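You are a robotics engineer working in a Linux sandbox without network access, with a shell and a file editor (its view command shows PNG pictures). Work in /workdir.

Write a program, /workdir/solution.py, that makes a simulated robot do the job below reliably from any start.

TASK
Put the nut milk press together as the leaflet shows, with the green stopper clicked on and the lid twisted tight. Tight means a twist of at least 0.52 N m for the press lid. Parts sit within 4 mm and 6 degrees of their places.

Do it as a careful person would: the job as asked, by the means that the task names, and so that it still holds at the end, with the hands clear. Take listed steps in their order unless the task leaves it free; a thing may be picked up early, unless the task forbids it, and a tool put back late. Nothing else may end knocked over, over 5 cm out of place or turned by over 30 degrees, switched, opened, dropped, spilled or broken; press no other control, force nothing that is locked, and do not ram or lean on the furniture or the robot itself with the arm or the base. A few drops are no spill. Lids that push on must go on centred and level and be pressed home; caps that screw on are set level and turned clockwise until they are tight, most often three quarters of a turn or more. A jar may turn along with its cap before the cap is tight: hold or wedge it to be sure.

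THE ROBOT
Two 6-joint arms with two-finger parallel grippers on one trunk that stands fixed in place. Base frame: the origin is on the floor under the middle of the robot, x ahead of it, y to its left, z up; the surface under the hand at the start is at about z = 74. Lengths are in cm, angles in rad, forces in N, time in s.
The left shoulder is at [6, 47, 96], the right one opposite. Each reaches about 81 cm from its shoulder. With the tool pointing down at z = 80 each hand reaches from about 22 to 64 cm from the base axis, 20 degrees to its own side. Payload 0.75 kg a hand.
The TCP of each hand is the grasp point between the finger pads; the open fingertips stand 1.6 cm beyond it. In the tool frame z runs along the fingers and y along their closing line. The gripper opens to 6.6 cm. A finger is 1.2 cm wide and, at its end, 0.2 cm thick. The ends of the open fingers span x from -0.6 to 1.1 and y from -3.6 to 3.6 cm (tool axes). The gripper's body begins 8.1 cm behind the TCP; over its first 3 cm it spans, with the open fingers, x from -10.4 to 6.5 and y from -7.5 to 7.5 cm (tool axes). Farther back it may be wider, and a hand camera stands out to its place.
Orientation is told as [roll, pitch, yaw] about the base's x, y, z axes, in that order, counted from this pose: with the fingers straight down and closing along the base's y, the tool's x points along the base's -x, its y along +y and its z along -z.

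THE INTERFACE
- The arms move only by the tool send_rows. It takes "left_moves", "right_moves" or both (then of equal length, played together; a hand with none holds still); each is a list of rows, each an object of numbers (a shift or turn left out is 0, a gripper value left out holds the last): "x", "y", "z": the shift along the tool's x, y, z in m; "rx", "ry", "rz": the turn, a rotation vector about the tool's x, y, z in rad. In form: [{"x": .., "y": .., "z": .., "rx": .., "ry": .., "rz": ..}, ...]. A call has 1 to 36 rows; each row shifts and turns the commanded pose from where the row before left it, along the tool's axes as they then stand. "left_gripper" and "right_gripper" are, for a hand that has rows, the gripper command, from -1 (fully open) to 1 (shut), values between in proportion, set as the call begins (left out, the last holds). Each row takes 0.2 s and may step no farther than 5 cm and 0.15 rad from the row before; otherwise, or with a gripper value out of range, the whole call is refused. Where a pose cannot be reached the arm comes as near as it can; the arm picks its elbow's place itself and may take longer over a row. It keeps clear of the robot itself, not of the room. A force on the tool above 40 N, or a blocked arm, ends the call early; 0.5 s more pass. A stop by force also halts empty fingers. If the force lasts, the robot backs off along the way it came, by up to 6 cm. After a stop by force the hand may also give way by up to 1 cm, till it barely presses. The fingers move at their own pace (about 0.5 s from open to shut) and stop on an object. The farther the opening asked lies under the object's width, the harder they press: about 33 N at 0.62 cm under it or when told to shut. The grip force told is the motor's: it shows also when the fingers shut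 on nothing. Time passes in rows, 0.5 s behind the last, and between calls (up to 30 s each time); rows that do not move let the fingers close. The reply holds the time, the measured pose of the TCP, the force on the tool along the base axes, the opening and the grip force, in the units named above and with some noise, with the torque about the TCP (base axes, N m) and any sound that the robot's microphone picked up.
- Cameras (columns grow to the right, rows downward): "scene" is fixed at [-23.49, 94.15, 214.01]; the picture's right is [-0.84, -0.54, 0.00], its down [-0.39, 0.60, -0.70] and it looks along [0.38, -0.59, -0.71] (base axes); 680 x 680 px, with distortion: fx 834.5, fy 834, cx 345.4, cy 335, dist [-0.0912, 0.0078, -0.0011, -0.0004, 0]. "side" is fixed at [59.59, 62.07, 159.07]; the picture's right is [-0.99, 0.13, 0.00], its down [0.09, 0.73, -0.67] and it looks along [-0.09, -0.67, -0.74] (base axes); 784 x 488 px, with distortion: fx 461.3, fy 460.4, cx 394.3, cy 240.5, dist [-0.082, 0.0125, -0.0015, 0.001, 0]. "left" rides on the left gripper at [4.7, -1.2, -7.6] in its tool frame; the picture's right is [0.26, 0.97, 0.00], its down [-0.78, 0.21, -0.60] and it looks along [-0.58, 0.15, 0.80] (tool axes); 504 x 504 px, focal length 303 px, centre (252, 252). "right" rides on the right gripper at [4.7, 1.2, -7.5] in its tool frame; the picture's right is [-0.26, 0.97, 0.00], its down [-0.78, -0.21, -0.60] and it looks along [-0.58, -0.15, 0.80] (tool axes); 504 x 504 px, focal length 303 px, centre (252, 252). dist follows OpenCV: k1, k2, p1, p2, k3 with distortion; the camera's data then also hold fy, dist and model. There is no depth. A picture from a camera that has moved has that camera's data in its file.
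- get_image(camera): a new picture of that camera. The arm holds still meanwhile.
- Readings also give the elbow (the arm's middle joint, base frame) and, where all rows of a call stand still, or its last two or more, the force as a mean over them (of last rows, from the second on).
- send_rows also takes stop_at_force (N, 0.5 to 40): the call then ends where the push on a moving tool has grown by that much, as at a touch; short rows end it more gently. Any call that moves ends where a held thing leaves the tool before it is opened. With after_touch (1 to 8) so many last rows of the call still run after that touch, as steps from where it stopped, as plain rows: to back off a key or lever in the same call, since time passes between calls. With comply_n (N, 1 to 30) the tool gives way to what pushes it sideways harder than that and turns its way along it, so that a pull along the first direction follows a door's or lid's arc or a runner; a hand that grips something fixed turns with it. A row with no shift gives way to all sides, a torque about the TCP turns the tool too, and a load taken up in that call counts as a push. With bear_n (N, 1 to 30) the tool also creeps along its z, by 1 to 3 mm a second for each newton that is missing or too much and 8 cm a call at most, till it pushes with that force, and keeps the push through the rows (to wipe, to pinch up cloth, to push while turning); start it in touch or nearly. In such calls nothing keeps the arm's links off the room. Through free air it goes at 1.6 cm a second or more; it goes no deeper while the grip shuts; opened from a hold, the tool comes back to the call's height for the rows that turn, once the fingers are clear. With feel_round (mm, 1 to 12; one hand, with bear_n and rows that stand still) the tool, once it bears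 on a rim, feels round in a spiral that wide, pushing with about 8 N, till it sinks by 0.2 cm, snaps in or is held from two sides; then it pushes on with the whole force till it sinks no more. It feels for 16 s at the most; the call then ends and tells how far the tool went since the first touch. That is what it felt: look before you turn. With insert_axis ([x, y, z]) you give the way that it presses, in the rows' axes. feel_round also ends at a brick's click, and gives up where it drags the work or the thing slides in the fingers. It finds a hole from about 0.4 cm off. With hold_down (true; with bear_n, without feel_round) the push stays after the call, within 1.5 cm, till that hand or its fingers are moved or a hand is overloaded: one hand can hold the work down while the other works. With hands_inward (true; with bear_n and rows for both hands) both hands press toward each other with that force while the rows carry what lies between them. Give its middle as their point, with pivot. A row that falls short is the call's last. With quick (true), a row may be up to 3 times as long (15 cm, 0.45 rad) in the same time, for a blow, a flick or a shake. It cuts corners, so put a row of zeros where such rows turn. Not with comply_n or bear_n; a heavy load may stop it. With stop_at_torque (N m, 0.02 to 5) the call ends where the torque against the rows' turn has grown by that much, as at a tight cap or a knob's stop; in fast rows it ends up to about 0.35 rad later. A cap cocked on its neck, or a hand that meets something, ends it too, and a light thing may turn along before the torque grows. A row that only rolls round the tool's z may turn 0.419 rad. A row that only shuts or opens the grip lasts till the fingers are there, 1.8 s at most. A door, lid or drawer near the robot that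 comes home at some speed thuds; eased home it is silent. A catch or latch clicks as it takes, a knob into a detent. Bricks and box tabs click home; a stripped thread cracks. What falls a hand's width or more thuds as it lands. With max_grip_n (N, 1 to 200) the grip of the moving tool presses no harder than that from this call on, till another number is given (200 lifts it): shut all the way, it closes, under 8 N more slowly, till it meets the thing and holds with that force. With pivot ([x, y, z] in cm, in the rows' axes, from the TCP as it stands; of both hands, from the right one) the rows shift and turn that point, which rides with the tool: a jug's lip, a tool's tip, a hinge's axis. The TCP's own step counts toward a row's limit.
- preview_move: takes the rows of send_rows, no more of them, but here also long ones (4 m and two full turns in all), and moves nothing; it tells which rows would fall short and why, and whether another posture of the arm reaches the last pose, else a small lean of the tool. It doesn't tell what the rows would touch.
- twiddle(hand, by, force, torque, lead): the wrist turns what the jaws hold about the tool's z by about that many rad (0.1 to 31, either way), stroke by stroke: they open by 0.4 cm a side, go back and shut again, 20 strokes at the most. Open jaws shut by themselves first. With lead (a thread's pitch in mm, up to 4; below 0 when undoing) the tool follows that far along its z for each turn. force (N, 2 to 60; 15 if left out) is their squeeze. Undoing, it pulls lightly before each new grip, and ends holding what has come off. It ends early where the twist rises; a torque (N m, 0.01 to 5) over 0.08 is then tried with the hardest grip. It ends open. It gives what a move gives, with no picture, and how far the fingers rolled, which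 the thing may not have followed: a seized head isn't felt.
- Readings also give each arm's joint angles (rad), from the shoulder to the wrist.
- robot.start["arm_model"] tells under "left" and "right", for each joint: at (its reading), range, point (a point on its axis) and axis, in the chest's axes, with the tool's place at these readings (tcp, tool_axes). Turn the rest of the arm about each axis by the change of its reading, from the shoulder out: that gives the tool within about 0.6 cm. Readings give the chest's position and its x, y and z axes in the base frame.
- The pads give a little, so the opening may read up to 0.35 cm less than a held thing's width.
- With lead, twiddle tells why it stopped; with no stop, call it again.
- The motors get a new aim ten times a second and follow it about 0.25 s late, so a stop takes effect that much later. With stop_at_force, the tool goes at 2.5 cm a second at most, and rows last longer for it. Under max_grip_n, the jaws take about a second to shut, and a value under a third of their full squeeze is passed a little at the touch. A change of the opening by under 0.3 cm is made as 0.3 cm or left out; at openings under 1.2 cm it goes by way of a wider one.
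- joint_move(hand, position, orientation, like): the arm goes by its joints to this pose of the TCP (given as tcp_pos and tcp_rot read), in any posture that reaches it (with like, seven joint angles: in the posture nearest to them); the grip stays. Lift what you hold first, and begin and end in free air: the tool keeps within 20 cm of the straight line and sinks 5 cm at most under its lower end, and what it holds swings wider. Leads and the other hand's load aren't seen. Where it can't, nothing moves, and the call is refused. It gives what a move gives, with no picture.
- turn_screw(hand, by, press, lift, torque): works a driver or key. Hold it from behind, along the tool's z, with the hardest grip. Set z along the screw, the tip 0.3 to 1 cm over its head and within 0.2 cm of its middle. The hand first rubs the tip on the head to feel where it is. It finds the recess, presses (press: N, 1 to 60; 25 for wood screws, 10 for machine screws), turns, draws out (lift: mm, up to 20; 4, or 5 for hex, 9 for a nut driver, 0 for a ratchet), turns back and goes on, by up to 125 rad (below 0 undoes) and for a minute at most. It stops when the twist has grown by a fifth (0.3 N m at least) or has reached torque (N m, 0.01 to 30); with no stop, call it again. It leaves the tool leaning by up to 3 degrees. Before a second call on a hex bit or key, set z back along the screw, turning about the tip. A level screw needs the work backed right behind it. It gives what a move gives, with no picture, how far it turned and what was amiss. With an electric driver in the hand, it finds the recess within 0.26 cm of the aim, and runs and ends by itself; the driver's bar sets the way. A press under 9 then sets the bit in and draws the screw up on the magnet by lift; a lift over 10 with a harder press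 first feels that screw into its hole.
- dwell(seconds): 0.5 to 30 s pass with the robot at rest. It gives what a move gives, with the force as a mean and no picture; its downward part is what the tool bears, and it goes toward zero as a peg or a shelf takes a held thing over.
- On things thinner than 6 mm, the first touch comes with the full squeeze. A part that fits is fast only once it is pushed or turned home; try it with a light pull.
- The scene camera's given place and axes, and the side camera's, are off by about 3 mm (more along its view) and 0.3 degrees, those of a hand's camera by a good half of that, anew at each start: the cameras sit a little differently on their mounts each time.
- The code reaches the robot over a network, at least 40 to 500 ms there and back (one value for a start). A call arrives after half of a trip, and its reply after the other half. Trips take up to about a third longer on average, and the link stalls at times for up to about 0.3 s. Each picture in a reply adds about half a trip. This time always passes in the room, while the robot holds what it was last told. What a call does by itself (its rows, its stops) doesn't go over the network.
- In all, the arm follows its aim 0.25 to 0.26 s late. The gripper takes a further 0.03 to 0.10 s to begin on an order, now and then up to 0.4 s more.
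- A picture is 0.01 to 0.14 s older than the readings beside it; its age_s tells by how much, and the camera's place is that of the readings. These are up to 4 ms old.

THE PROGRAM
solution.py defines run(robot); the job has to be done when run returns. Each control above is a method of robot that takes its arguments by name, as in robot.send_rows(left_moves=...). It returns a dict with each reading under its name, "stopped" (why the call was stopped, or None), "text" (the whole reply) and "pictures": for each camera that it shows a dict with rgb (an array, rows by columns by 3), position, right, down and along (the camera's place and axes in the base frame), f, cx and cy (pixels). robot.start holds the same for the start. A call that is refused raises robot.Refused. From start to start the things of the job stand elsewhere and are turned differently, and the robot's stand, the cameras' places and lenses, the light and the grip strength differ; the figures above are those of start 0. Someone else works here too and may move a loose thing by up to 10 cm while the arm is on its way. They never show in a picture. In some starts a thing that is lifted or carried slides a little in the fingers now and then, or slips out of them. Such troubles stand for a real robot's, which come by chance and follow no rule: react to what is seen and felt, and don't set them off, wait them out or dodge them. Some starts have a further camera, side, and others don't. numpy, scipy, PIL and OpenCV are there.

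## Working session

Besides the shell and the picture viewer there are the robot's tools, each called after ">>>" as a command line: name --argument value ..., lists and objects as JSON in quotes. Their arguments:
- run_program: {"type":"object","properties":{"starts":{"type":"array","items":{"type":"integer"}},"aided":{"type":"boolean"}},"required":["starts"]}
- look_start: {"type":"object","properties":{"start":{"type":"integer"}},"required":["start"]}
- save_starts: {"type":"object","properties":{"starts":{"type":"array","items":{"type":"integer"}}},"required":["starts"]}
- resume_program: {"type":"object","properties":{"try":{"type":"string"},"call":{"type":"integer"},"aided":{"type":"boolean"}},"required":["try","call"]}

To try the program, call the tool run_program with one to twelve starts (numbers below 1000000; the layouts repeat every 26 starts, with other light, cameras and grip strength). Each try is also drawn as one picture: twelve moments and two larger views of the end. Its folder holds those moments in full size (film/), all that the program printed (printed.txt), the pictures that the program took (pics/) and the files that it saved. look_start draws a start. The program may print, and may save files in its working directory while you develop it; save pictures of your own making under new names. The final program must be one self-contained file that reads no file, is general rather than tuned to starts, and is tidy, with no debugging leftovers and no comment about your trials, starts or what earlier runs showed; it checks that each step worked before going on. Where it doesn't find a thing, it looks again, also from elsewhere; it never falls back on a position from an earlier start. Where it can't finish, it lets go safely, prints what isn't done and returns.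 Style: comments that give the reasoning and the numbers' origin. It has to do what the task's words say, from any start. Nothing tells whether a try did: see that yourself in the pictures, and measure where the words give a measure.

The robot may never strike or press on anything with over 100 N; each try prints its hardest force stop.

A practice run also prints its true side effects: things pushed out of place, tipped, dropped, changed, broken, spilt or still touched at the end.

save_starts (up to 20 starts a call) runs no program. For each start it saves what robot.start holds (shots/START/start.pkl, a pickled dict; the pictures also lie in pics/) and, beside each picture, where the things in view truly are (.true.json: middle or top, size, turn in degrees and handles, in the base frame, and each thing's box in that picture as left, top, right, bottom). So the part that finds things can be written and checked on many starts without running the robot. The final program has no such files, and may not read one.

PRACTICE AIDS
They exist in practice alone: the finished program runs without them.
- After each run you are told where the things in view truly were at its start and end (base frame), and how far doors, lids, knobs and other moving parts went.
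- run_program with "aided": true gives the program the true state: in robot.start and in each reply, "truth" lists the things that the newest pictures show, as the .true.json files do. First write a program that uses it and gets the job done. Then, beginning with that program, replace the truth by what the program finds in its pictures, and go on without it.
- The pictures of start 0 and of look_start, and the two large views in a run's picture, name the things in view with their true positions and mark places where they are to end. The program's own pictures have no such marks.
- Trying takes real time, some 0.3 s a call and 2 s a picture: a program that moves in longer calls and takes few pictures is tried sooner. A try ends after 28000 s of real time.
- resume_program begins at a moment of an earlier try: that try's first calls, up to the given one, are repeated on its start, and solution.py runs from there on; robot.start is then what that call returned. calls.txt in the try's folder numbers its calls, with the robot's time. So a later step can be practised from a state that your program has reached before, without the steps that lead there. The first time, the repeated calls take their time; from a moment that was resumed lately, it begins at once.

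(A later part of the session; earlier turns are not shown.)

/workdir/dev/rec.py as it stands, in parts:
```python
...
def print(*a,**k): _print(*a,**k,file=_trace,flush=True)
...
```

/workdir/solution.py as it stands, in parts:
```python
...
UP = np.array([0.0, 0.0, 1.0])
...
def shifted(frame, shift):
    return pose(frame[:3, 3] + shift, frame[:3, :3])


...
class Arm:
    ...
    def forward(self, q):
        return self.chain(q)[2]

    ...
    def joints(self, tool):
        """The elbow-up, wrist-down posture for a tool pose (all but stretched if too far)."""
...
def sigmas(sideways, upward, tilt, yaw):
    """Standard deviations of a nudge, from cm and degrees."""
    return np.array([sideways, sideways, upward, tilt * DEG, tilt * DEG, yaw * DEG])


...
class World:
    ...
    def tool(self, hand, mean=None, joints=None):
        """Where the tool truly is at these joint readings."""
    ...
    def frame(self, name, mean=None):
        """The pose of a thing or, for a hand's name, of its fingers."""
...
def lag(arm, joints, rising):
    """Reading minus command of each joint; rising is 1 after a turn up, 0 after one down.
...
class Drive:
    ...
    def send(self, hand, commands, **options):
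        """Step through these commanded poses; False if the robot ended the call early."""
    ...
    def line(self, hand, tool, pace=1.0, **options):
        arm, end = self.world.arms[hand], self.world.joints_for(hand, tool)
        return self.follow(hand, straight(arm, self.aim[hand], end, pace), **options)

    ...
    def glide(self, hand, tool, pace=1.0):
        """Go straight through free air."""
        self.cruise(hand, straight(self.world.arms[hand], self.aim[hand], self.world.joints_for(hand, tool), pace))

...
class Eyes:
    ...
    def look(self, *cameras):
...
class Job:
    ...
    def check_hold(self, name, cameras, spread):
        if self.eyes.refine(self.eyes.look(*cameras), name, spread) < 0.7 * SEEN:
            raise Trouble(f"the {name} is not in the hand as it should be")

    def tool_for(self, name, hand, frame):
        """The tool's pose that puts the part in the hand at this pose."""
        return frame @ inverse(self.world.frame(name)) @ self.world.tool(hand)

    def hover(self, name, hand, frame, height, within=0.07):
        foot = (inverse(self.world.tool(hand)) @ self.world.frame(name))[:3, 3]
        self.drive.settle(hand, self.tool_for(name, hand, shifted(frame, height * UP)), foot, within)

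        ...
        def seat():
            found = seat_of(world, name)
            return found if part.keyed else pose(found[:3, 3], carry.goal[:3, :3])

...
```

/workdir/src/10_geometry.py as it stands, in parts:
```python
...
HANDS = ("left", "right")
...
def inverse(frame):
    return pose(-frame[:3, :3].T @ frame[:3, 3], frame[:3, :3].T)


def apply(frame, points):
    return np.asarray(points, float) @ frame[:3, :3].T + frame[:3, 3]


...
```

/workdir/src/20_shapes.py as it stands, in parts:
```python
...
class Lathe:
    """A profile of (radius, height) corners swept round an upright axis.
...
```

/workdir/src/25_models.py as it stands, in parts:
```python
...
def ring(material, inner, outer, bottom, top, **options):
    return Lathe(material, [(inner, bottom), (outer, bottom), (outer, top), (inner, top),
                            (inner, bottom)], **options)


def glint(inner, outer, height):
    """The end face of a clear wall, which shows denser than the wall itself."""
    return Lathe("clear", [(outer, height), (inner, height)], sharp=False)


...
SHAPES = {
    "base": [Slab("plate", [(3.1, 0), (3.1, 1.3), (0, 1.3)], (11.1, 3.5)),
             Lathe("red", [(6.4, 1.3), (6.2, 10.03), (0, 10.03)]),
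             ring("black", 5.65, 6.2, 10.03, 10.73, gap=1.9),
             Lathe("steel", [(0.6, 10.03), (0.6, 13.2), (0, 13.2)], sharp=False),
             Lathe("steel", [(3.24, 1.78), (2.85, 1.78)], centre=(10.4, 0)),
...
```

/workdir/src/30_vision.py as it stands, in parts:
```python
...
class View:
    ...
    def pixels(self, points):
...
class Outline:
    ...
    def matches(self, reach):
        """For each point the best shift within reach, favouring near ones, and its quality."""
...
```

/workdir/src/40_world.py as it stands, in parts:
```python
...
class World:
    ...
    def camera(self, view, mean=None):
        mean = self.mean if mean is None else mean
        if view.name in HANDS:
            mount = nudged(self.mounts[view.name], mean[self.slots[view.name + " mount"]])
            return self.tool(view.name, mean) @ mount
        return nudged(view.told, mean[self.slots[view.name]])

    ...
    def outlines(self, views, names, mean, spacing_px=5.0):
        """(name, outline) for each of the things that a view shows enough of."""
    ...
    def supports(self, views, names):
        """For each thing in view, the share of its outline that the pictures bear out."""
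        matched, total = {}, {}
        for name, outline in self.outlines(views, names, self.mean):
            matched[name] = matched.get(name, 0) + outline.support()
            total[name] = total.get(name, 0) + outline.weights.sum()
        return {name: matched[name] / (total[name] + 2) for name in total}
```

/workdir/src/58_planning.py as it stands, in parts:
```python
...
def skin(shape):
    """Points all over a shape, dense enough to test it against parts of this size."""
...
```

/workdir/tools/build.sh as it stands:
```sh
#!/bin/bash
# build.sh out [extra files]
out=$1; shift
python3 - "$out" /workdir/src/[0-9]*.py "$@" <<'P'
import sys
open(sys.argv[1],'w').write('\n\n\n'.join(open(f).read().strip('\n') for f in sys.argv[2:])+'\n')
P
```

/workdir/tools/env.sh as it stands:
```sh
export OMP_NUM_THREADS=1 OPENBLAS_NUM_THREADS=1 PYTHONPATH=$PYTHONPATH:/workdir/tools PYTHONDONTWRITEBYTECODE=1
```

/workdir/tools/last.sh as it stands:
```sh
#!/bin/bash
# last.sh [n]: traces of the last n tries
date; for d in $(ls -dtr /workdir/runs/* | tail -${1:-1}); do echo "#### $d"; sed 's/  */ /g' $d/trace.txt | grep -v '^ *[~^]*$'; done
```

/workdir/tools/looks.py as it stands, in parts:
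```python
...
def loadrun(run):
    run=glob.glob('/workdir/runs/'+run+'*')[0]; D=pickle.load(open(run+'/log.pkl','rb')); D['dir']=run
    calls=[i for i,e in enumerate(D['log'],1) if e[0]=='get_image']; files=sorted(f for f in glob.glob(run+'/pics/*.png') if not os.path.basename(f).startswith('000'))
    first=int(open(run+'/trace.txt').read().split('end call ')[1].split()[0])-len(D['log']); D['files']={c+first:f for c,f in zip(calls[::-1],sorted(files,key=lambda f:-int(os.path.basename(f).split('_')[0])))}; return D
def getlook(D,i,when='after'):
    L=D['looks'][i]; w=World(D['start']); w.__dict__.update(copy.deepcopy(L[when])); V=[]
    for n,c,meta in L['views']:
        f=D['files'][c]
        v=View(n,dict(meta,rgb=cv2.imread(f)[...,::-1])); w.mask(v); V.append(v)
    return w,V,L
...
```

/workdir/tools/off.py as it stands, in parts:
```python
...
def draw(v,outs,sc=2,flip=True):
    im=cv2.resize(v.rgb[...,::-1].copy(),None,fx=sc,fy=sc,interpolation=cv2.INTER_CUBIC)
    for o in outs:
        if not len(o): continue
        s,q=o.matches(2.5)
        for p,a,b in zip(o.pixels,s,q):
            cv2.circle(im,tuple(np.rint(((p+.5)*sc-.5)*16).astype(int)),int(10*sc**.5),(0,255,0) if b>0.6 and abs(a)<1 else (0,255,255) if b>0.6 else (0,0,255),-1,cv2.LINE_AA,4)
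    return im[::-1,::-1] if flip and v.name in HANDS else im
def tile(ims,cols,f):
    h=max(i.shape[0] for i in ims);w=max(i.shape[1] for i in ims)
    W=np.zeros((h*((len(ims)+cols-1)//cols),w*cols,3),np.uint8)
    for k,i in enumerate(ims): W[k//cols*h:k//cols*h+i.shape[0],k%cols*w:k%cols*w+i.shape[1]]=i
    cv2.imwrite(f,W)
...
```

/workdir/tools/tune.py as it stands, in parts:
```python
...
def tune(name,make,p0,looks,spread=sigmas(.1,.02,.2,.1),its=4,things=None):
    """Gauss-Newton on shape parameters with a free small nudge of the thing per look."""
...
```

>>> resume_program --try "006_start4" --call 107 --aided true

```text
start 4: the program ran to its end; ended at 314 s after 123 calls; force stops 0; side effects: press bowl is still touched; press stopper is still touched; picture: runs/012_start4/film.png
truly, at the start (base frame, cm): milk cup middle [42.2, -36.8, 78.2], turned -94.0 degrees; pulp cup middle [44.4, 40.5, 78.2], turned -88.0 degrees; press bowl middle [63.7, 32.7, 77.9], turned -88.0 degrees; wiper cage middle [47.8, 30.1, 77.4], turned -88.0 degrees; cone strainer middle [62.2, -23.7, 77.6], turned -94.0 degrees; auger middle [62.2, -37.2, 78.1], turned -94.0 degrees; pusher middle [52.2, -36.5, 77.7], turned -94.0 degrees; spout stopper middle [55.6, 22.9, 75.5], turned -88.0 degrees; press lid middle [48.6, -23.7, 77.8], turned -94.0 degrees; milk press motor base middle [55.5, 3.0, 80.6], turned -90.0 degrees; milk press parts tray middle [55.2, 32.4, 74.5], turned -88.0 degrees
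truly, at the end (base frame, cm): milk cup middle [55.7, -7.2, 79.2], turned -4.0 degrees; pulp cup middle [55.7, 13.3, 79.2], turned -112.0 degrees; press bowl middle [55.4, 3.2, 87.6], turned -90.0 degrees; wiper cage middle [47.8, 30.1, 77.4], turned -88.0 degrees; cone strainer middle [62.2, -23.7, 77.6], turned -94.0 degrees; auger middle [62.2, -37.2, 78.1], turned -94.0 degrees; pusher middle [52.2, -36.5, 77.7], turned -94.0 degrees; spout stopper middle [55.5, -5.7, 89.7], turned -135.0 degrees; press lid middle [48.6, -23.7, 77.8], turned -94.0 degrees; milk press motor base middle [55.5, 3.0, 80.6], turned -90.0 degrees; milk press leaflet middle [82.3, 3.5, 87.3], turned -90.0 degrees; milk press fittings tray middle [53.3, -29.1, 74.5], turned -94.0 degrees; milk press parts tray middle [55.2, 32.4, 74.5], turned -88.0 degrees
truly, parts that move: brown gift box lid flap turns from 90 (shut) to 0 (open) degrees: 0 at the start, 0 to 0 on the way, 0 at the end; brown gift box lid turns from 90 (shut) to 0 (open) degrees: 0 at the start, 0 to 0 on the way, 0 at the end; brown gift box left lid wing turns from 90 (shut) to 0 (open) degrees: 0 at the start, 0 to 0 on the way, 0 at the end; brown gift box right lid wing turns from 90 (shut) to 0 (open) degrees: 0 at the start, 0 to 0 on the way, 0 at the end
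KeyboardInterrupt
```

```bash
cd /workdir; tools/last.sh | tail -62
```

```text
 [147] settle x2 [0.06 0.09 0.05]
 [149 t216 L8] refine stopper 0.80 stopper: err [-0.1 0.06 -0.05] tilt 2.3/5 | bowl: err [-0.1 0.08 0.03] tilt 0.2/0 yaw -90.1/-90.0
== free call 149
 [154] settle x3 [-0.04 -0.05 0.22]
 [155] settle x1 [-0.12 -0.15 0.1 ]
 [156] grip left 0.31 F 33.1
 [159 t233 L9] refine bowl 0.56 bowl: err [-0.06 0.06 -0.12] tilt 0.7/1 yaw -90.6/-91.0 | base: err [-0.04 0.08 0. ] tilt 0.0/0
 [163] settle x4 [-0.12 0.11 0.07]
== held call 163
 [167] settle x4 [ 0.1 0. -0.13]
peck [0.14 0.03 1.02] [-0.7, -0.6, 5.4]
[55.6, -5.8, 88.0] 2 [55.4, 3.2, 87.6]
 [171 t250 L10] refine stopper 0.86 stopper: err [-0.06 -0.02 -0.03] tilt 0.9/2 | 
 [172] settle x1 [-0.03 -0.04 -0.2 ]
peck [0.02 0.03 0.75] [-0.6, 0.8, 7.7]
[55.4, -5.8, 87.7] 1 [55.4, 3.2, 87.5]
 [176 t254 L11] refine stopper 0.84 stopper: err [-0.02 0.01 -0.07] tilt 0.3/1 | 
 [179] settle x3 [0.02 0.02 0.23]
peck [0.06 0.1 0.91] [-2.0, -1.9, 5.0]
[55.5, -5.7, 87.9] 1 [55.4, 3.2, 87.6]
 [183 t262 L12] refine stopper 0.83 stopper: err [-0.05 0.05 -0.08] tilt 0.3/1 | 
 [184] settle x1 [-0.02 0.04 -0.11]
peck [0.06 0.05 0.84] [-0.6, -0.9, 5.9]
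[55.5, -5.8, 87.8] 1 [55.4, 3.2, 87.6]
 [188 t266 L13] refine stopper 0.83 stopper: err [-0.06 0.07 -0.07] tilt 0.1/0 | 
 [191] settle x3 [0.06 0.04 0.1 ]
peck [0.12 0.03 0.88] [-1.3, -0.1, 7.7]
[55.5, -5.8, 87.9] 1 [55.4, 3.2, 87.6]
 [195 t274 L14] refine stopper 0.84 stopper: err [-0.06 -0. -0.03] tilt 0.4/1 | 
 [199] settle x4 [ 0.05 -0. 0.05]
peck [-0.01 0.06 0.85] [-1.1, -1.2, 4.7]
[55.4, -5.8, 87.8] 0 [55.4, 3.2, 87.6]
 [203 t284 L15] refine stopper 0.85 stopper: err [-0.03 0.03 -0.05] tilt 0.2/0 | 
 [205] settle x2 [-0.02 0.07 -0.24]
peck [-0.03 0.1 0.45] [0.6, 0.7, 3.3]
[55.4, -5.7, 87.4] 0 [55.4, 3.2, 87.7]
 [209 t290 L16] refine stopper 0.81 stopper: err [ 0.02 0.03 -0.02] tilt 0.3/0 | 
 [213] settle x4 [-0.04 -0.09 -0.04]
peck [0.01 0.01 0.91] [-3.4, -3.7, 4.3]
[55.4, -5.8, 87.9] 0 [55.4, 3.2, 87.6]
 [217 t299 L17] refine stopper 0.82 stopper: err [-0.06 0.03 -0.01] tilt 0.2/0 | 
 [221] settle x4 [ 0.03 -0.07 -0.08]
peck [0.18 0.05 1.08] [-5.4, -4.8, 7.5]
[55.6, -5.7, 87.9] 1 [55.4, 3.2, 87.6]
 [225 t309 L18] refine stopper 0.84 stopper: err [-0.06 0.01 0.01] tilt 0.3/1 | 
 [226] settle x1 [ 0.01 0.01 -0.23]
peck [0.09 0.06 0.99] [-2.4, -2.2, 8.5]
[55.5, -5.7, 87.9] 1 [55.4, 3.2, 87.6]
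 [230 t313 L19] refine stopper 0.81 stopper: err [-0.09 -0.01 0.05] tilt 0.1/1 | 
Traceback (most recent call last):
 File "solution.py", line 1806, in run
 try: job.run()
 File "solution.py", line 1732, in run
 self.fit(name)
 File "solution.py", line 1772, in g
 r=f(self,*a,**k)
 File "solution.py", line 1718, in fit
 self.click_stopper(carry.hand, seat)
 File "solution.py", line 1831, in click
 raise KeyboardInterrupt
KeyboardInterrupt
end call 230 t 313 cpu 13 wall 252 in calls 240
```

```bash
cd /workdir; echo '{"resume":"/workdir/runs/012_start4/ck_held.pkl"}' > dev/cfg.json; cat > dev/exp5.py <<'P'
def exp(self):
    w,d=self.world,self.drive; hand='right'; seat=self.seat
    def tr(tag):
        print(tag,w.frame('stopper')[:3,3]-seat[:3,3],d.reply[hand+'_force'])
        self.eyes.look(hand); print('    true',REC.truth['stopper']['centre'],REC.truth['stopper']['tilt'],REC.truth['bowl']['centre'],REC.truth['bowl']['yaw'])
    for k,(n,r) in enumerate([(3,3),(3,3),(3,6),(6,3),(6,6),(2,10),(12,4),(25,4)]):
        self.hover('stopper',hand,seat,1.35,0.15)
        d.line(hand,self.tool_for('stopper',hand,shifted(seat,0.85*UP)),0.3); tr('touch')
        t=REC.t
        d.send(hand,[d.command[hand]]*2,bear_n=n,feel_round=r,insert_axis=(-UP@w.tool(hand)[:3,:3]).tolist())
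        print(n,r,'took',REC.t-t,[l for l in d.reply['text'].splitlines() if not l.startswith(('left','right','chest','time'))]); tr('felt')
        arm,q=w.arms[hand],w.joints[hand]; d.aim[hand]=q; d.command[hand]=arm.forward(q-lag(arm,q,d.rising[hand]))
        if d.clicks: break
        d.glide(hand,self.tool_for('stopper',hand,shifted(seat,3*UP)),0.6); print('   lifted',w.frame('stopper')[:3,3]-seat[:3,3])
        self.check_hold('stopper',[hand],sigmas(.05,.05,1,.1))
    raise KeyboardInterrupt
Job.run=exp
P
tools/build.sh solution.py dev/rec.py dev/exp5.py
```

```text
(no output)
```

>>> resume_program --try "012_start4" --call 163 --aided true

```text
start 4: the program ran to its end; ended at 380 s after 67 calls; force stops 0; side effects: press bowl is still touched; press stopper is still touched; picture: runs/013_start4/film.png
truly, at the start (base frame, cm): milk cup middle [42.2, -36.8, 78.2], turned -94.0 degrees; pulp cup middle [44.4, 40.5, 78.2], turned -88.0 degrees; press bowl middle [63.7, 32.7, 77.9], turned -88.0 degrees; wiper cage middle [47.8, 30.1, 77.4], turned -88.0 degrees; cone strainer middle [62.2, -23.7, 77.6], turned -94.0 degrees; auger middle [62.2, -37.2, 78.1], turned -94.0 degrees; pusher middle [52.2, -36.5, 77.7], turned -94.0 degrees; spout stopper middle [55.6, 22.9, 75.5], turned -88.0 degrees; press lid middle [48.6, -23.7, 77.8], turned -94.0 degrees; milk press motor base middle [55.5, 3.0, 80.6], turned -90.0 degrees; milk press parts tray middle [55.2, 32.4, 74.5], turned -88.0 degrees
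truly, at the end (base frame, cm): milk cup middle [55.7, -7.2, 79.2], turned -4.0 degrees; pulp cup middle [55.7, 13.3, 79.2], turned -112.0 degrees; press bowl middle [55.5, 3.3, 88.3], turned -93.0 degrees; wiper cage middle [47.8, 30.1, 77.4], turned -88.0 degrees; cone strainer middle [62.2, -23.7, 77.6], turned -94.0 degrees; auger middle [62.2, -37.2, 78.1], turned -94.0 degrees; pusher middle [52.2, -36.5, 77.7], turned -94.0 degrees; spout stopper middle [55.0, -5.6, 88.8], turned -136.0 degrees; press lid middle [48.6, -23.7, 77.8], turned -94.0 degrees; milk press motor base middle [55.5, 3.0, 80.6], turned -90.0 degrees; milk press leaflet middle [82.3, 3.5, 87.3], turned -90.0 degrees; milk press fittings tray middle [53.3, -29.1, 74.5], turned -94.0 degrees; milk press parts tray middle [55.2, 32.4, 74.5], turned -88.0 degrees
truly, parts that move: brown gift box lid flap turns from 90 (shut) to 0 (open) degrees: 0 at the start, 0 to 0 on the way, 0 at the end; brown gift box lid turns from 90 (shut) to 0 (open) degrees: 0 at the start, 0 to 0 on the way, 0 at the end; brown gift box left lid wing turns from 90 (shut) to 0 (open) degrees: 0 at the start, 0 to 0 on the way, 0 at the end; brown gift box right lid wing turns from 90 (shut) to 0 (open) degrees: 0 at the start, 0 to 0 on the way, 0 at the end
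KeyboardInterrupt
```

```bash
cd /workdir; tools/last.sh | grep -v "^ File\|^Trace" | tail -72
```

```text
3 3 took 10.499999999999972 ['the right tool went since the first touch: [-0.22, 0.05, -0.99]', 'stopped in row 2 (right hand): it sank and bears again, or is held from two sides; the commanded pose is now the measured one']
felt [-0.11 0.12 0.16] [-0.8, -0.9, 2.3]
 true [55.3, -5.7, 87.1] 2 [55.4, 3.1, 87.5] -91.0
 lifted [-0.01 -0.05 2.84]
 [172 t259 L0] refine stopper 0.88 stopper: err [-0.08 0.06 -0.01] tilt 1.4/2 | 
 [174] settle x2 [0.02 0.02 0.01]
touch [0.01 0.09 0.84] [0.9, 0.6, 4.1]
 true [55.4, -5.7, 87.8] 1 [55.4, 3.2, 87.6] -91.0
 !! call 177 stopped in row 2 (right hand): it sank and bears again, or is held from two sides; the commanded pose is now the measured one ['the right tool went since the first touch: [-0.07, -0.02, -0.75]', 'stopped in row 2 (right hand): it sank and bears again, or is held from two sides; the commanded pose is now the measured one']
3 3 took 5.300000000000011 ['the right tool went since the first touch: [-0.07, -0.02, -0.75]', 'stopped in row 2 (right hand): it sank and bears again, or is held from two sides; the commanded pose is now the measured one']
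felt [-0.01 0.11 0.05] [-2.1, -1.5, 2.8]
 true [55.4, -5.7, 87.1] 1 [55.5, 3.2, 87.5] -91.0
 lifted [ 0.01 -0.01 2.94]
 [180 t270 L1] refine stopper 0.82 stopper: err [-0.01 0.01 0.01] tilt 0.3/1 | 
 [182] settle x2 [ 0. 0.04 -0.1 ]
touch [-0.03 0.04 0.72] [0.1, 0.2, 5.0]
 true [55.4, -5.7, 87.7] 0 [55.5, 3.2, 87.5] -91.0
 !! call 185 stopped in row 2 (right hand): it sank and bears again, or is held from two sides; the commanded pose is now the measured one ['the right tool went since the first touch: [0.03, 0.02, -0.62]', 'stopped in row 2 (right hand): it sank and bears again, or is held from two sides; the commanded pose is now the measured one']
3 6 took 4.899999999999977 ['the right tool went since the first touch: [0.03, 0.02, -0.62]', 'stopped in row 2 (right hand): it sank and bears again, or is held from two sides; the commanded pose is now the measured one']
felt [0.04 0.1 0.09] [-1.7, -1.5, 1.8]
 true [55.4, -5.7, 87.1] 0 [55.5, 3.2, 87.5] -91.0
 lifted [-0.16 0.02 2.67]
 [188 t282 L2] refine stopper 0.82 stopper: err [-0.09 0.05 0.03] tilt 0.3/0 | 
 [192] settle x4 [-0.18 0.29 -0.22]
touch [ 0.17 -0.09 0.82] [0.8, 0.6, 8.7]
 true [55.6, -5.9, 87.8] 0 [55.5, 3.2, 87.5] -91.0
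 !! call 195 stopped in row 2 (right hand): it sank and bears again, or is held from two sides; the commanded pose is now the measured one ['the right tool went since the first touch: [-0.03, 0.18, -0.78]', 'stopped in row 2 (right hand): it sank and bears again, or is held from two sides; the commanded pose is now the measured one']
6 3 took 14.199999999999989 ['the right tool went since the first touch: [-0.03, 0.18, -0.78]', 'stopped in row 2 (right hand): it sank and bears again, or is held from two sides; the commanded pose is now the measured one']
felt [0.18 0.08 0.03] [-2.3, -2.7, 4.1]
 true [55.6, -5.7, 87.0] 1 [55.5, 3.1, 87.5] -90.0
 lifted [-0.12 -0.07 2.62]
 [198 t306 L3] refine stopper 0.79 stopper: err [-0.03 0.06 0.01] tilt 0.4/1 | 
 [200] settle x2 [ 0. -0.07 -0. ]
touch [-0.09 -0.05 0.79] [-0.6, -1.5, 2.3]
 true [55.3, -5.8, 87.7] 0 [55.5, 3.1, 87.5] -91.0
 !! call 203 None ['the right tool went since the first touch: [-0.15, -0.1, 0.0]']
6 6 took 18.0 ['the right tool went since the first touch: [-0.15, -0.1, 0.0]']
felt [-0.11 -0.02 0.08] [0.1, -2.3, 3.6]
 true [55.3, -5.8, 87.0] 1 [55.4, 3.1, 87.5] -91.0
 lifted [-0.67 0.75 3.16]
 [206 t330 L4] refine stopper 0.91 stopper: err [-0.1 0.08 0.02] tilt 0.3/0 | 
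 [210] settle x4 [ 0.02 -0.29 0.13]
touch [-0.02 -0.12 0.86] [-1.7, -2.4, 3.0]
 true [55.4, -5.9, 87.8] 0 [55.5, 3.2, 87.5] -91.0
 !! call 213 None ['the right tool went since the first touch: [0.28, -0.01, 0.05]']
2 10 took 17.900000000000034 ['the right tool went since the first touch: [0.28, -0.01, 0.05]']
felt [0.22 0.12 0.12] [-2.1, -4.9, 2.5]
 true [55.7, -5.7, 87.1] 0 [55.6, 3.1, 87.5] -90.0
 lifted [-0.14 0.41 3.74]
 [216 t358 L5] refine stopper 0.90 stopper: err [-0.08 0. 0.01] tilt 0.7/1 | 
 [217] settle x1 [ 0.09 0.04 -0.17]
touch [0.03 0.02 0.83] [-0.7, -0.3, 1.8]
 true [55.5, -5.8, 87.8] 0 [55.5, 3.2, 87.6] -91.0
 !! call 220 stopped in row 2 (right hand): it sank and bears again, or is held from two sides; the commanded pose is now the measured one ['the right tool went since the first touch: [0.15, -0.01, -0.52]', 'stopped in row 2 (right hand): it sank and bears again, or is held from two sides; the commanded pose is now the measured one']
12 4 took 2.599999999999966 ['the right tool went since the first touch: [0.15, -0.01, -0.52]', 'stopped in row 2 (right hand): it sank and bears again, or is held from two sides; the commanded pose is now the measured one']
felt [0.25 0.06 0.04] [-3.8, -1.3, 5.6]
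 true [55.6, -5.8, 87.0] 1 [55.5, 3.1, 87.5] -90.0
 lifted [-0.02 -0.01 2.67]
 [223 t365 L6] refine stopper 0.83 stopper: err [-0.06 0.01 -0.05] tilt 0.3/0 | 
 [224] settle x1 [-0.03 0.06 -0.25]
touch [-0.06 0. 0.67] [1.9, 2.2, 1.4]
 true [55.3, -5.8, 87.6] 0 [55.4, 3.1, 87.5] -91.0
 !! call 227 stopped in row 2 (right hand): it sank and bears again, or is held from two sides; the commanded pose is now the measured one ['the right tool went since the first touch: [0.14, -0.03, -0.11]', 'heard: snap', 'stopped in row 2 (right hand): it sank and bears again, or is held from two sides; the commanded pose is now the measured one']
25 4 took 9.699999999999989 ['the right tool went since the first touch: [0.14, -0.03, -0.11]', 'heard: snap', 'stopped in row 2 (right hand): it sank and bears again, or is held from two sides; the commanded pose is now the measured one']
felt [ 0.3 0.11 -0.08] [-5.0, -3.6, 2.8]
 true [55.7, -5.8, 86.9] 0 [55.5, 3.1, 87.5] -89.0
 lifted [-0.39 0.17 1.75]
 [230 t380 L7] refine stopper 0.74 stopper: err [-0.11 0.01 -0. ] tilt 2.0/7 | 
 try: job.run()
 raise KeyboardInterrupt
KeyboardInterrupt
end call 230 t 380 cpu 5 wall 298 in calls 294
```

```bash
cd /workdir; . tools/env.sh; RAW=1 SC=1 COLS=4 python3 tools/looks.py 009 24 28 31 32 43
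```

```text
(no output)
```

View /tmp/o.png

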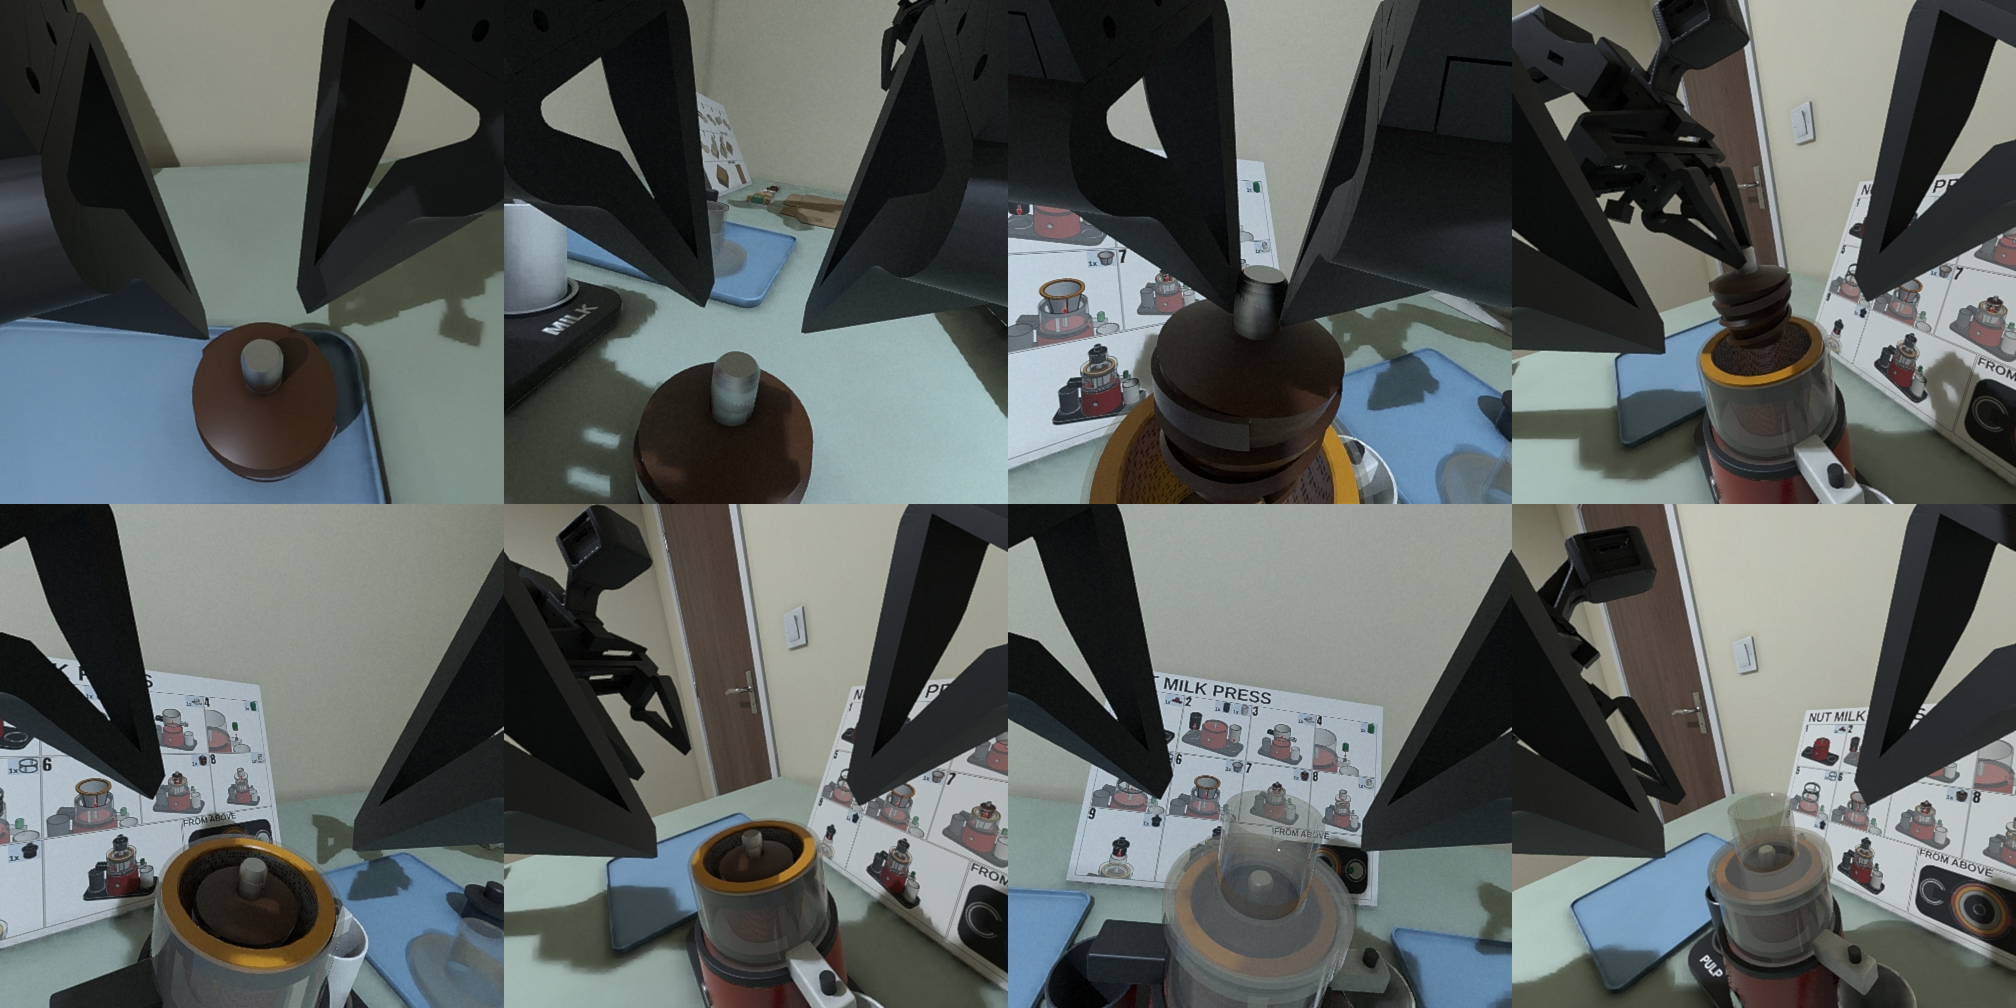

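```bash
cd /workdir; . tools/env.sh; cat > tools/crops.py <<'P'
from looks import *
def crop(w,v,name,size=400,raw=False):
    P=v.pixels(apply(inverse(w.camera(v))@w.frame(name),np.vstack([skin(s) for s in SHAPES[name]])))
    c=(P.min(0)+P.max(0))/2; r=min(np.ptp(P,axis=0).max()*.58+5,300); sc=size/(2*r)
    im=draw(v,[] if raw else [o for n,o in w.outlines([v],[name],w.mean)],sc,False)
    im=cv2.getRectSubPix(im,(size,size),tuple(map(float,c*sc)))
    return im[::-1,::-1] if v.name in HANDS else im
if __name__=='__main__':
    ims=[]
    for a in sys.argv[1:]:
        if not a.rstrip('b').isdigit() or a.startswith('0') and len(a)==3: D=loadrun(a); continue
        w,V,L=getlook(D,int(a.rstrip('b')),'before' if a.endswith('b') else 'after')
        for v in V: ims.append(crop(w,v,os.environ.get('N',L['name']),int(os.environ.get('SZ',400)),bool(os.environ.get('RAW'))))
    tile(ims,min(len(ims),int(os.environ.get('COLS',4))),'/tmp/o.png')
P
python3 tools/crops.py 009 24 29 31 32 38 40 42 46 47
```

```text
(no output)
```

View /tmp/o.png

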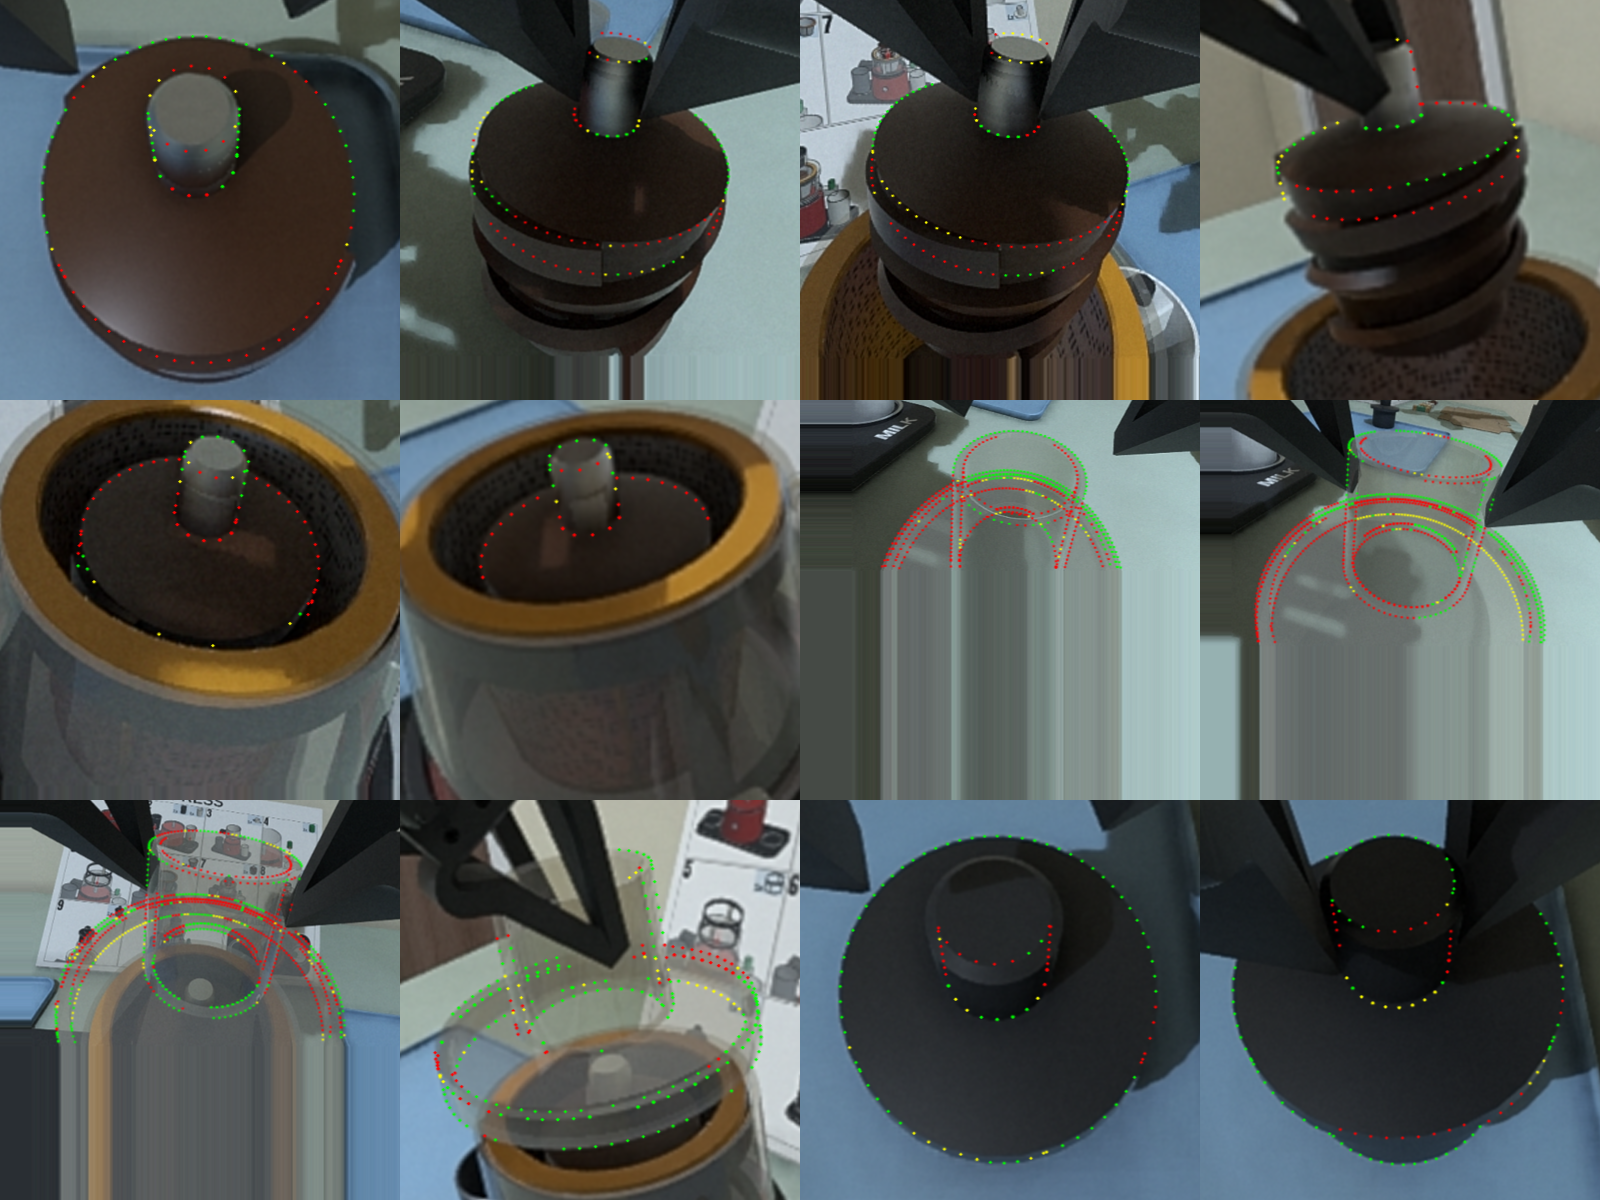

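```bash
cd /workdir; . tools/env.sh; cat > /tmp/t.py <<'P'
from tune import *
D=loadrun('009')
L=lambda n:[(D,i) for i,l in enumerate(D['looks']) if l['name']==n and l['kind']=='refine']
def aug(R,z1,z2,r,zc,rt): return [Lathe("brown", [(0, 0), (2.2, 0), (R, 4.25),(R,z1)], sharp=False),Lathe("brown", [(R, z1), (r, z2)]),Lathe("steel", [(r, z2), (r, zc),(rt,7.5), (0, 7.5)])]
tune('auger',aug,[3.1,4.96,5.62,.77,7.25,.6],L('auger')[:-1])
def pu(r0,R,z0,z1,rs,z2,rk,z3,rt): return [Lathe("black", [(0, 0), (r0, 0), (r0, z0), (R, z0), (R, z1), (rs, z1)]),Lathe("black", [(rs, z1), (rs,z2),(rk,z3),(rt, 6.6), (0, 6.6)])]
tune('pusher',pu,[2.4,3.07,3.8,4.27,.95,5.7,1.17,6.2,.95],L('pusher'))
P
python3 /tmp/t.py; cat > tools/edgestat.py <<'P'
from looks import *
def stat(name,looks):
    S=collections.defaultdict(list); sh=[]
    for D,i in looks:
        w,V,L=getlook(D,i); sh.append(w.supports(V,[name]).get(name,0))
        C=np.vstack([s.profile for s in SHAPES[name] if isinstance(s,Lathe)])
        for n,o in w.outlines(V,[name],w.mean):
            s,q=o.matches(2.5)
            for p,t,a,b,wt in zip(o.points,o.tangents,s,q,o.weights):
                r=norm(p[:2]); on=norm(C-[r,p[2]],axis=1).min()<.01
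                S[(round(r,2),round(p[2],2)) if on else ('side',round(r))].append((b>.6 and abs(a)<1.3,wt))
    print(name,np.round(sh,2))
    for k,v in sorted(S.items(),key=str):
        v=np.array(v,float)
        if v[:,1].sum()>10: print('  ',*k,'w %.0f good %.2f'%(v[:,1].sum(),v[:,0]@v[:,1]/v[:,1].sum()))
if __name__=='__main__':
    Ds=[loadrun(r) for r in sys.argv[2:]]
    for n in sys.argv[1].split(','): stat(n,[(D,i) for D in Ds for i,l in enumerate(D['looks']) if l['name']==n and l['kind']=='refine'])
P
python3 tools/edgestat.py lid,bowl,strainer 009 006; RAW=1 python3 tools/crops.py 009 52 53 54
```

```text
0 good 0.57 [3.095, 4.972, 5.614, 0.783, 7.263, 0.633] 
1 good 0.62 [3.092, 4.98, 5.618, 0.79, 7.269, 0.647] 
2 good 0.64 [3.091, 4.983, 5.619, 0.794, 7.274, 0.65] 
3 good 0.63 [3.09, 4.984, 5.62, 0.797, 7.278, 0.651] [0.003, 0.007, 0.009, 0.005, 0.017, 0.006]
0 good 0.48 [2.397, 3.069, 3.783, 4.293, 0.965, 5.684, 1.178, 6.272, 0.979] 
1 good 0.52 [2.395, 3.069, 3.784, 4.305, 0.974, 5.658, 1.185, 6.335, 0.988] 
2 good 0.53 [2.4, 3.072, 3.791, 4.302, 0.976, 5.627, 1.188, 6.357, 0.989] 
3 good 0.52 [2.403, 3.074, 3.795, 4.301, 0.98, 5.604, 1.186, 6.367, 0.99] [0.005, 0.003, 0.008, 0.006, 0.006, 0.045, 0.006, 0.01, 0.004]
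lid [0.79 0.69 0.59 0.5  0.44 0.39 0.39 0.47 0.48 0.59 0.57]
   side 3 w 283 good 0.33
   side 6 w 26 good 0.66
   2.55 1.03 w 127 good 0.57
   2.55 1.42 w 299 good 0.64
   2.55 6.8 w 154 good 0.11
   2.95 1.42 w 100 good 0.38
   2.95 6.8 w 281 good 0.78
   5.57 0.0 w 268 good 0.27
   5.57 1.03 w 268 good 0.49
   5.95 0.0 w 69 good 0.63
   5.95 1.03 w 821 good 0.59
   5.95 1.42 w 337 good 0.68
bowl [0.56 0.58 0.52 0.59 0.58 0.63 0.59]
   side 10 w 244 good 0.77
   side 5 w 315 good 0.53
   side 6 w 99 good 0.71
   side 7 w 86 good 0.72
   side 8 w 92 good 0.70
   side 9 w 171 good 0.74
   0.88 0.0 w 18 good 0.21
   0.88 0.48 w 30 good 0.56
   5.24 0.48 w 133 good 0.33
   5.24 7.0 w 106 good 0.45
   5.49 0.0 w 62 good 0.60
   5.49 0.48 w 409 good 0.54
   5.49 7.0 w 144 good 0.53
strainer [0.66 0.47 0.57 0.67 0.67 0.78]
   side 3 w 53 good 0.24
   side 4 w 96 good 0.48
   side 5 w 13 good 0.77
   3.15 0.0 w 69 good 0.16
   4.12 6.05 w 299 good 0.95
   4.12 6.4 w 262 good 0.59
   5.05 6.05 w 248 good 0.77
   5.05 6.4 w 460 good 0.62
```

View /tmp/o.png

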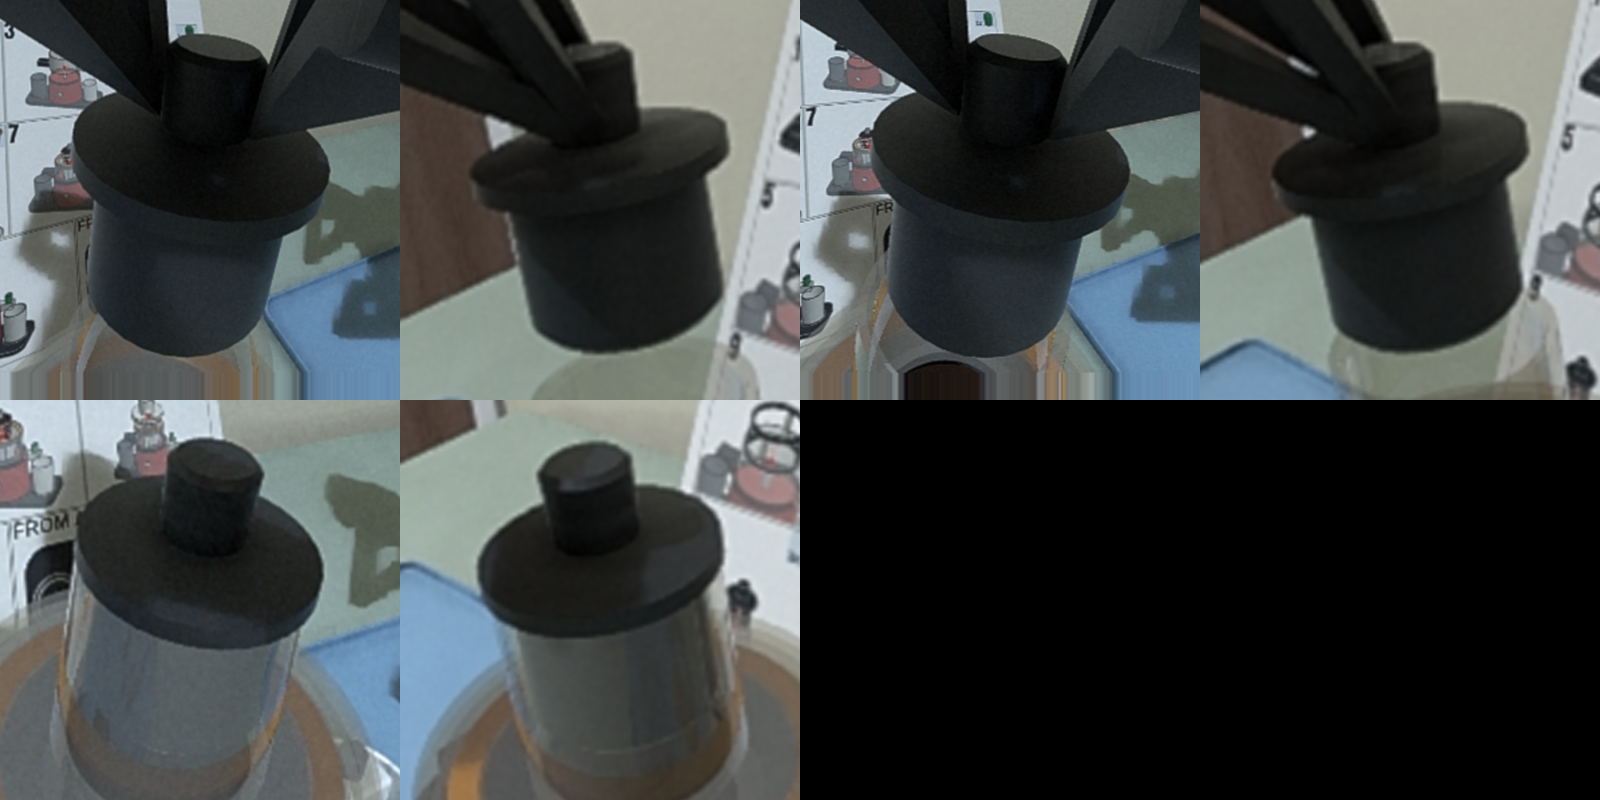

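```bash
cd /workdir; . tools/env.sh; cat > /tmp/t.py <<'P'
from tune import *
from edgestat import stat
D=loadrun('009')
L=lambda n:[(D,i) for i,l in enumerate(D['looks']) if l['name']==n and l['kind']=='refine']
def pu(r0,R,z0,z1,rk,z2,z3,rt): return [Lathe("black", [(0, 0), (r0, 0), (r0, z0), (R, z0), (R, z1), (rk, z2)]),Lathe("black", [(rk, z2),(rk,z3),(rt, 6.6), (0, 6.6)])]
tune('pusher',pu,[2.4,3.07,3.8,4.3,1.18,4.6,6.37,1.0],L('pusher')[:-1]); stat('pusher',L('pusher'))
A=[ring("clear", 5.57, 5.95, 0, 1.03), ring("clear", 2.55, 5.95, 1.03, 1.42), ring("clear", 2.55, 2.95, 1.42, 6.8)]
for m in (A,A+[glint(5.57,5.95,1.03)],[Lathe("clear",[(2.55,1.03),(5.57,1.03),(5.57,0),(5.95,0),(5.95,1.42),(2.95,1.42),(2.95,6.8),(2.55,6.8),(2.55,1.03)])]):
    SHAPES['lid']=m; stat('lid',L('lid'))
P
python3 /tmp/t.py;  RAW=1 SZ=520 COLS=3 python3 tools/crops.py 009 34 35 42 43
```

```text
0 good 0.51 [2.396, 3.073, 3.802, 4.297, 1.164, 4.649, 6.374, 0.992] 
1 good 0.55 [2.394, 3.073, 3.801, 4.295, 1.153, 4.661, 6.371, 0.991] 
2 good 0.56 [2.399, 3.075, 3.806, 4.292, 1.15, 4.659, 6.372, 0.991] 
3 good 0.56 [2.402, 3.076, 3.808, 4.291, 1.147, 4.657, 6.371, 0.991] [0.005, 0.003, 0.01, 0.007, 0.006, 0.011, 0.011, 0.004]
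pusher [0.69 0.68 0.74 0.59 0.76 0.66 0.56 0.63 0.63 0.75]
   side 1 w 56 good 0.56
   side 2 w 136 good 0.72
   side 3 w 38 good 0.84
   0.99 6.6 w 132 good 0.90
   1.15 4.66 w 138 good 0.53
   1.15 6.37 w 69 good 0.51
   2.4 0.0 w 223 good 0.35
   3.08 3.81 w 194 good 0.75
   3.08 4.29 w 413 good 0.80
lid [0.76 0.64 0.57 0.5  0.44 0.4  0.44 0.52 0.51 0.56 0.54]
   side 3 w 294 good 0.33
   side 6 w 28 good 0.58
   2.55 1.03 w 130 good 0.56
   2.55 1.42 w 308 good 0.64
   2.55 6.8 w 170 good 0.17
   2.95 1.42 w 100 good 0.38
   2.95 6.8 w 245 good 0.78
   5.57 0.0 w 273 good 0.27
   5.57 1.03 w 217 good 0.52
   5.95 0.0 w 69 good 0.61
   5.95 1.03 w 619 good 0.64
   5.95 1.42 w 355 good 0.67
lid [0.75 0.65 0.59 0.51 0.44 0.39 0.39 0.48 0.48 0.57 0.57]
   side 3 w 292 good 0.33
   side 6 w 26 good 0.66
   2.55 1.03 w 130 good 0.56
   2.55 1.42 w 308 good 0.64
   2.55 6.8 w 170 good 0.18
   2.95 1.42 w 100 good 0.38
   2.95 6.8 w 243 good 0.78
   5.57 0.0 w 273 good 0.27
   5.57 1.03 w 269 good 0.49
   5.95 0.0 w 69 good 0.62
   5.95 1.03 w 834 good 0.59
   5.95 1.42 w 343 good 0.67
lid [0.45 0.38 0.38 0.46 0.38 0.32 0.37 0.47 0.43 0.38 0.39]
   side 3 w 296 good 0.34
   side 6 w 28 good 0.57
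   2.55 1.03 w 125 good 0.51
   2.55 6.8 w 171 good 0.17
   2.95 1.42 w 166 good 0.25
   2.95 6.8 w 244 good 0.77
   5.57 0.0 w 273 good 0.26
   5.57 1.03 w 293 good 0.22
   5.95 0.0 w 69 good 0.56
   5.95 1.42 w 330 good 0.61
```

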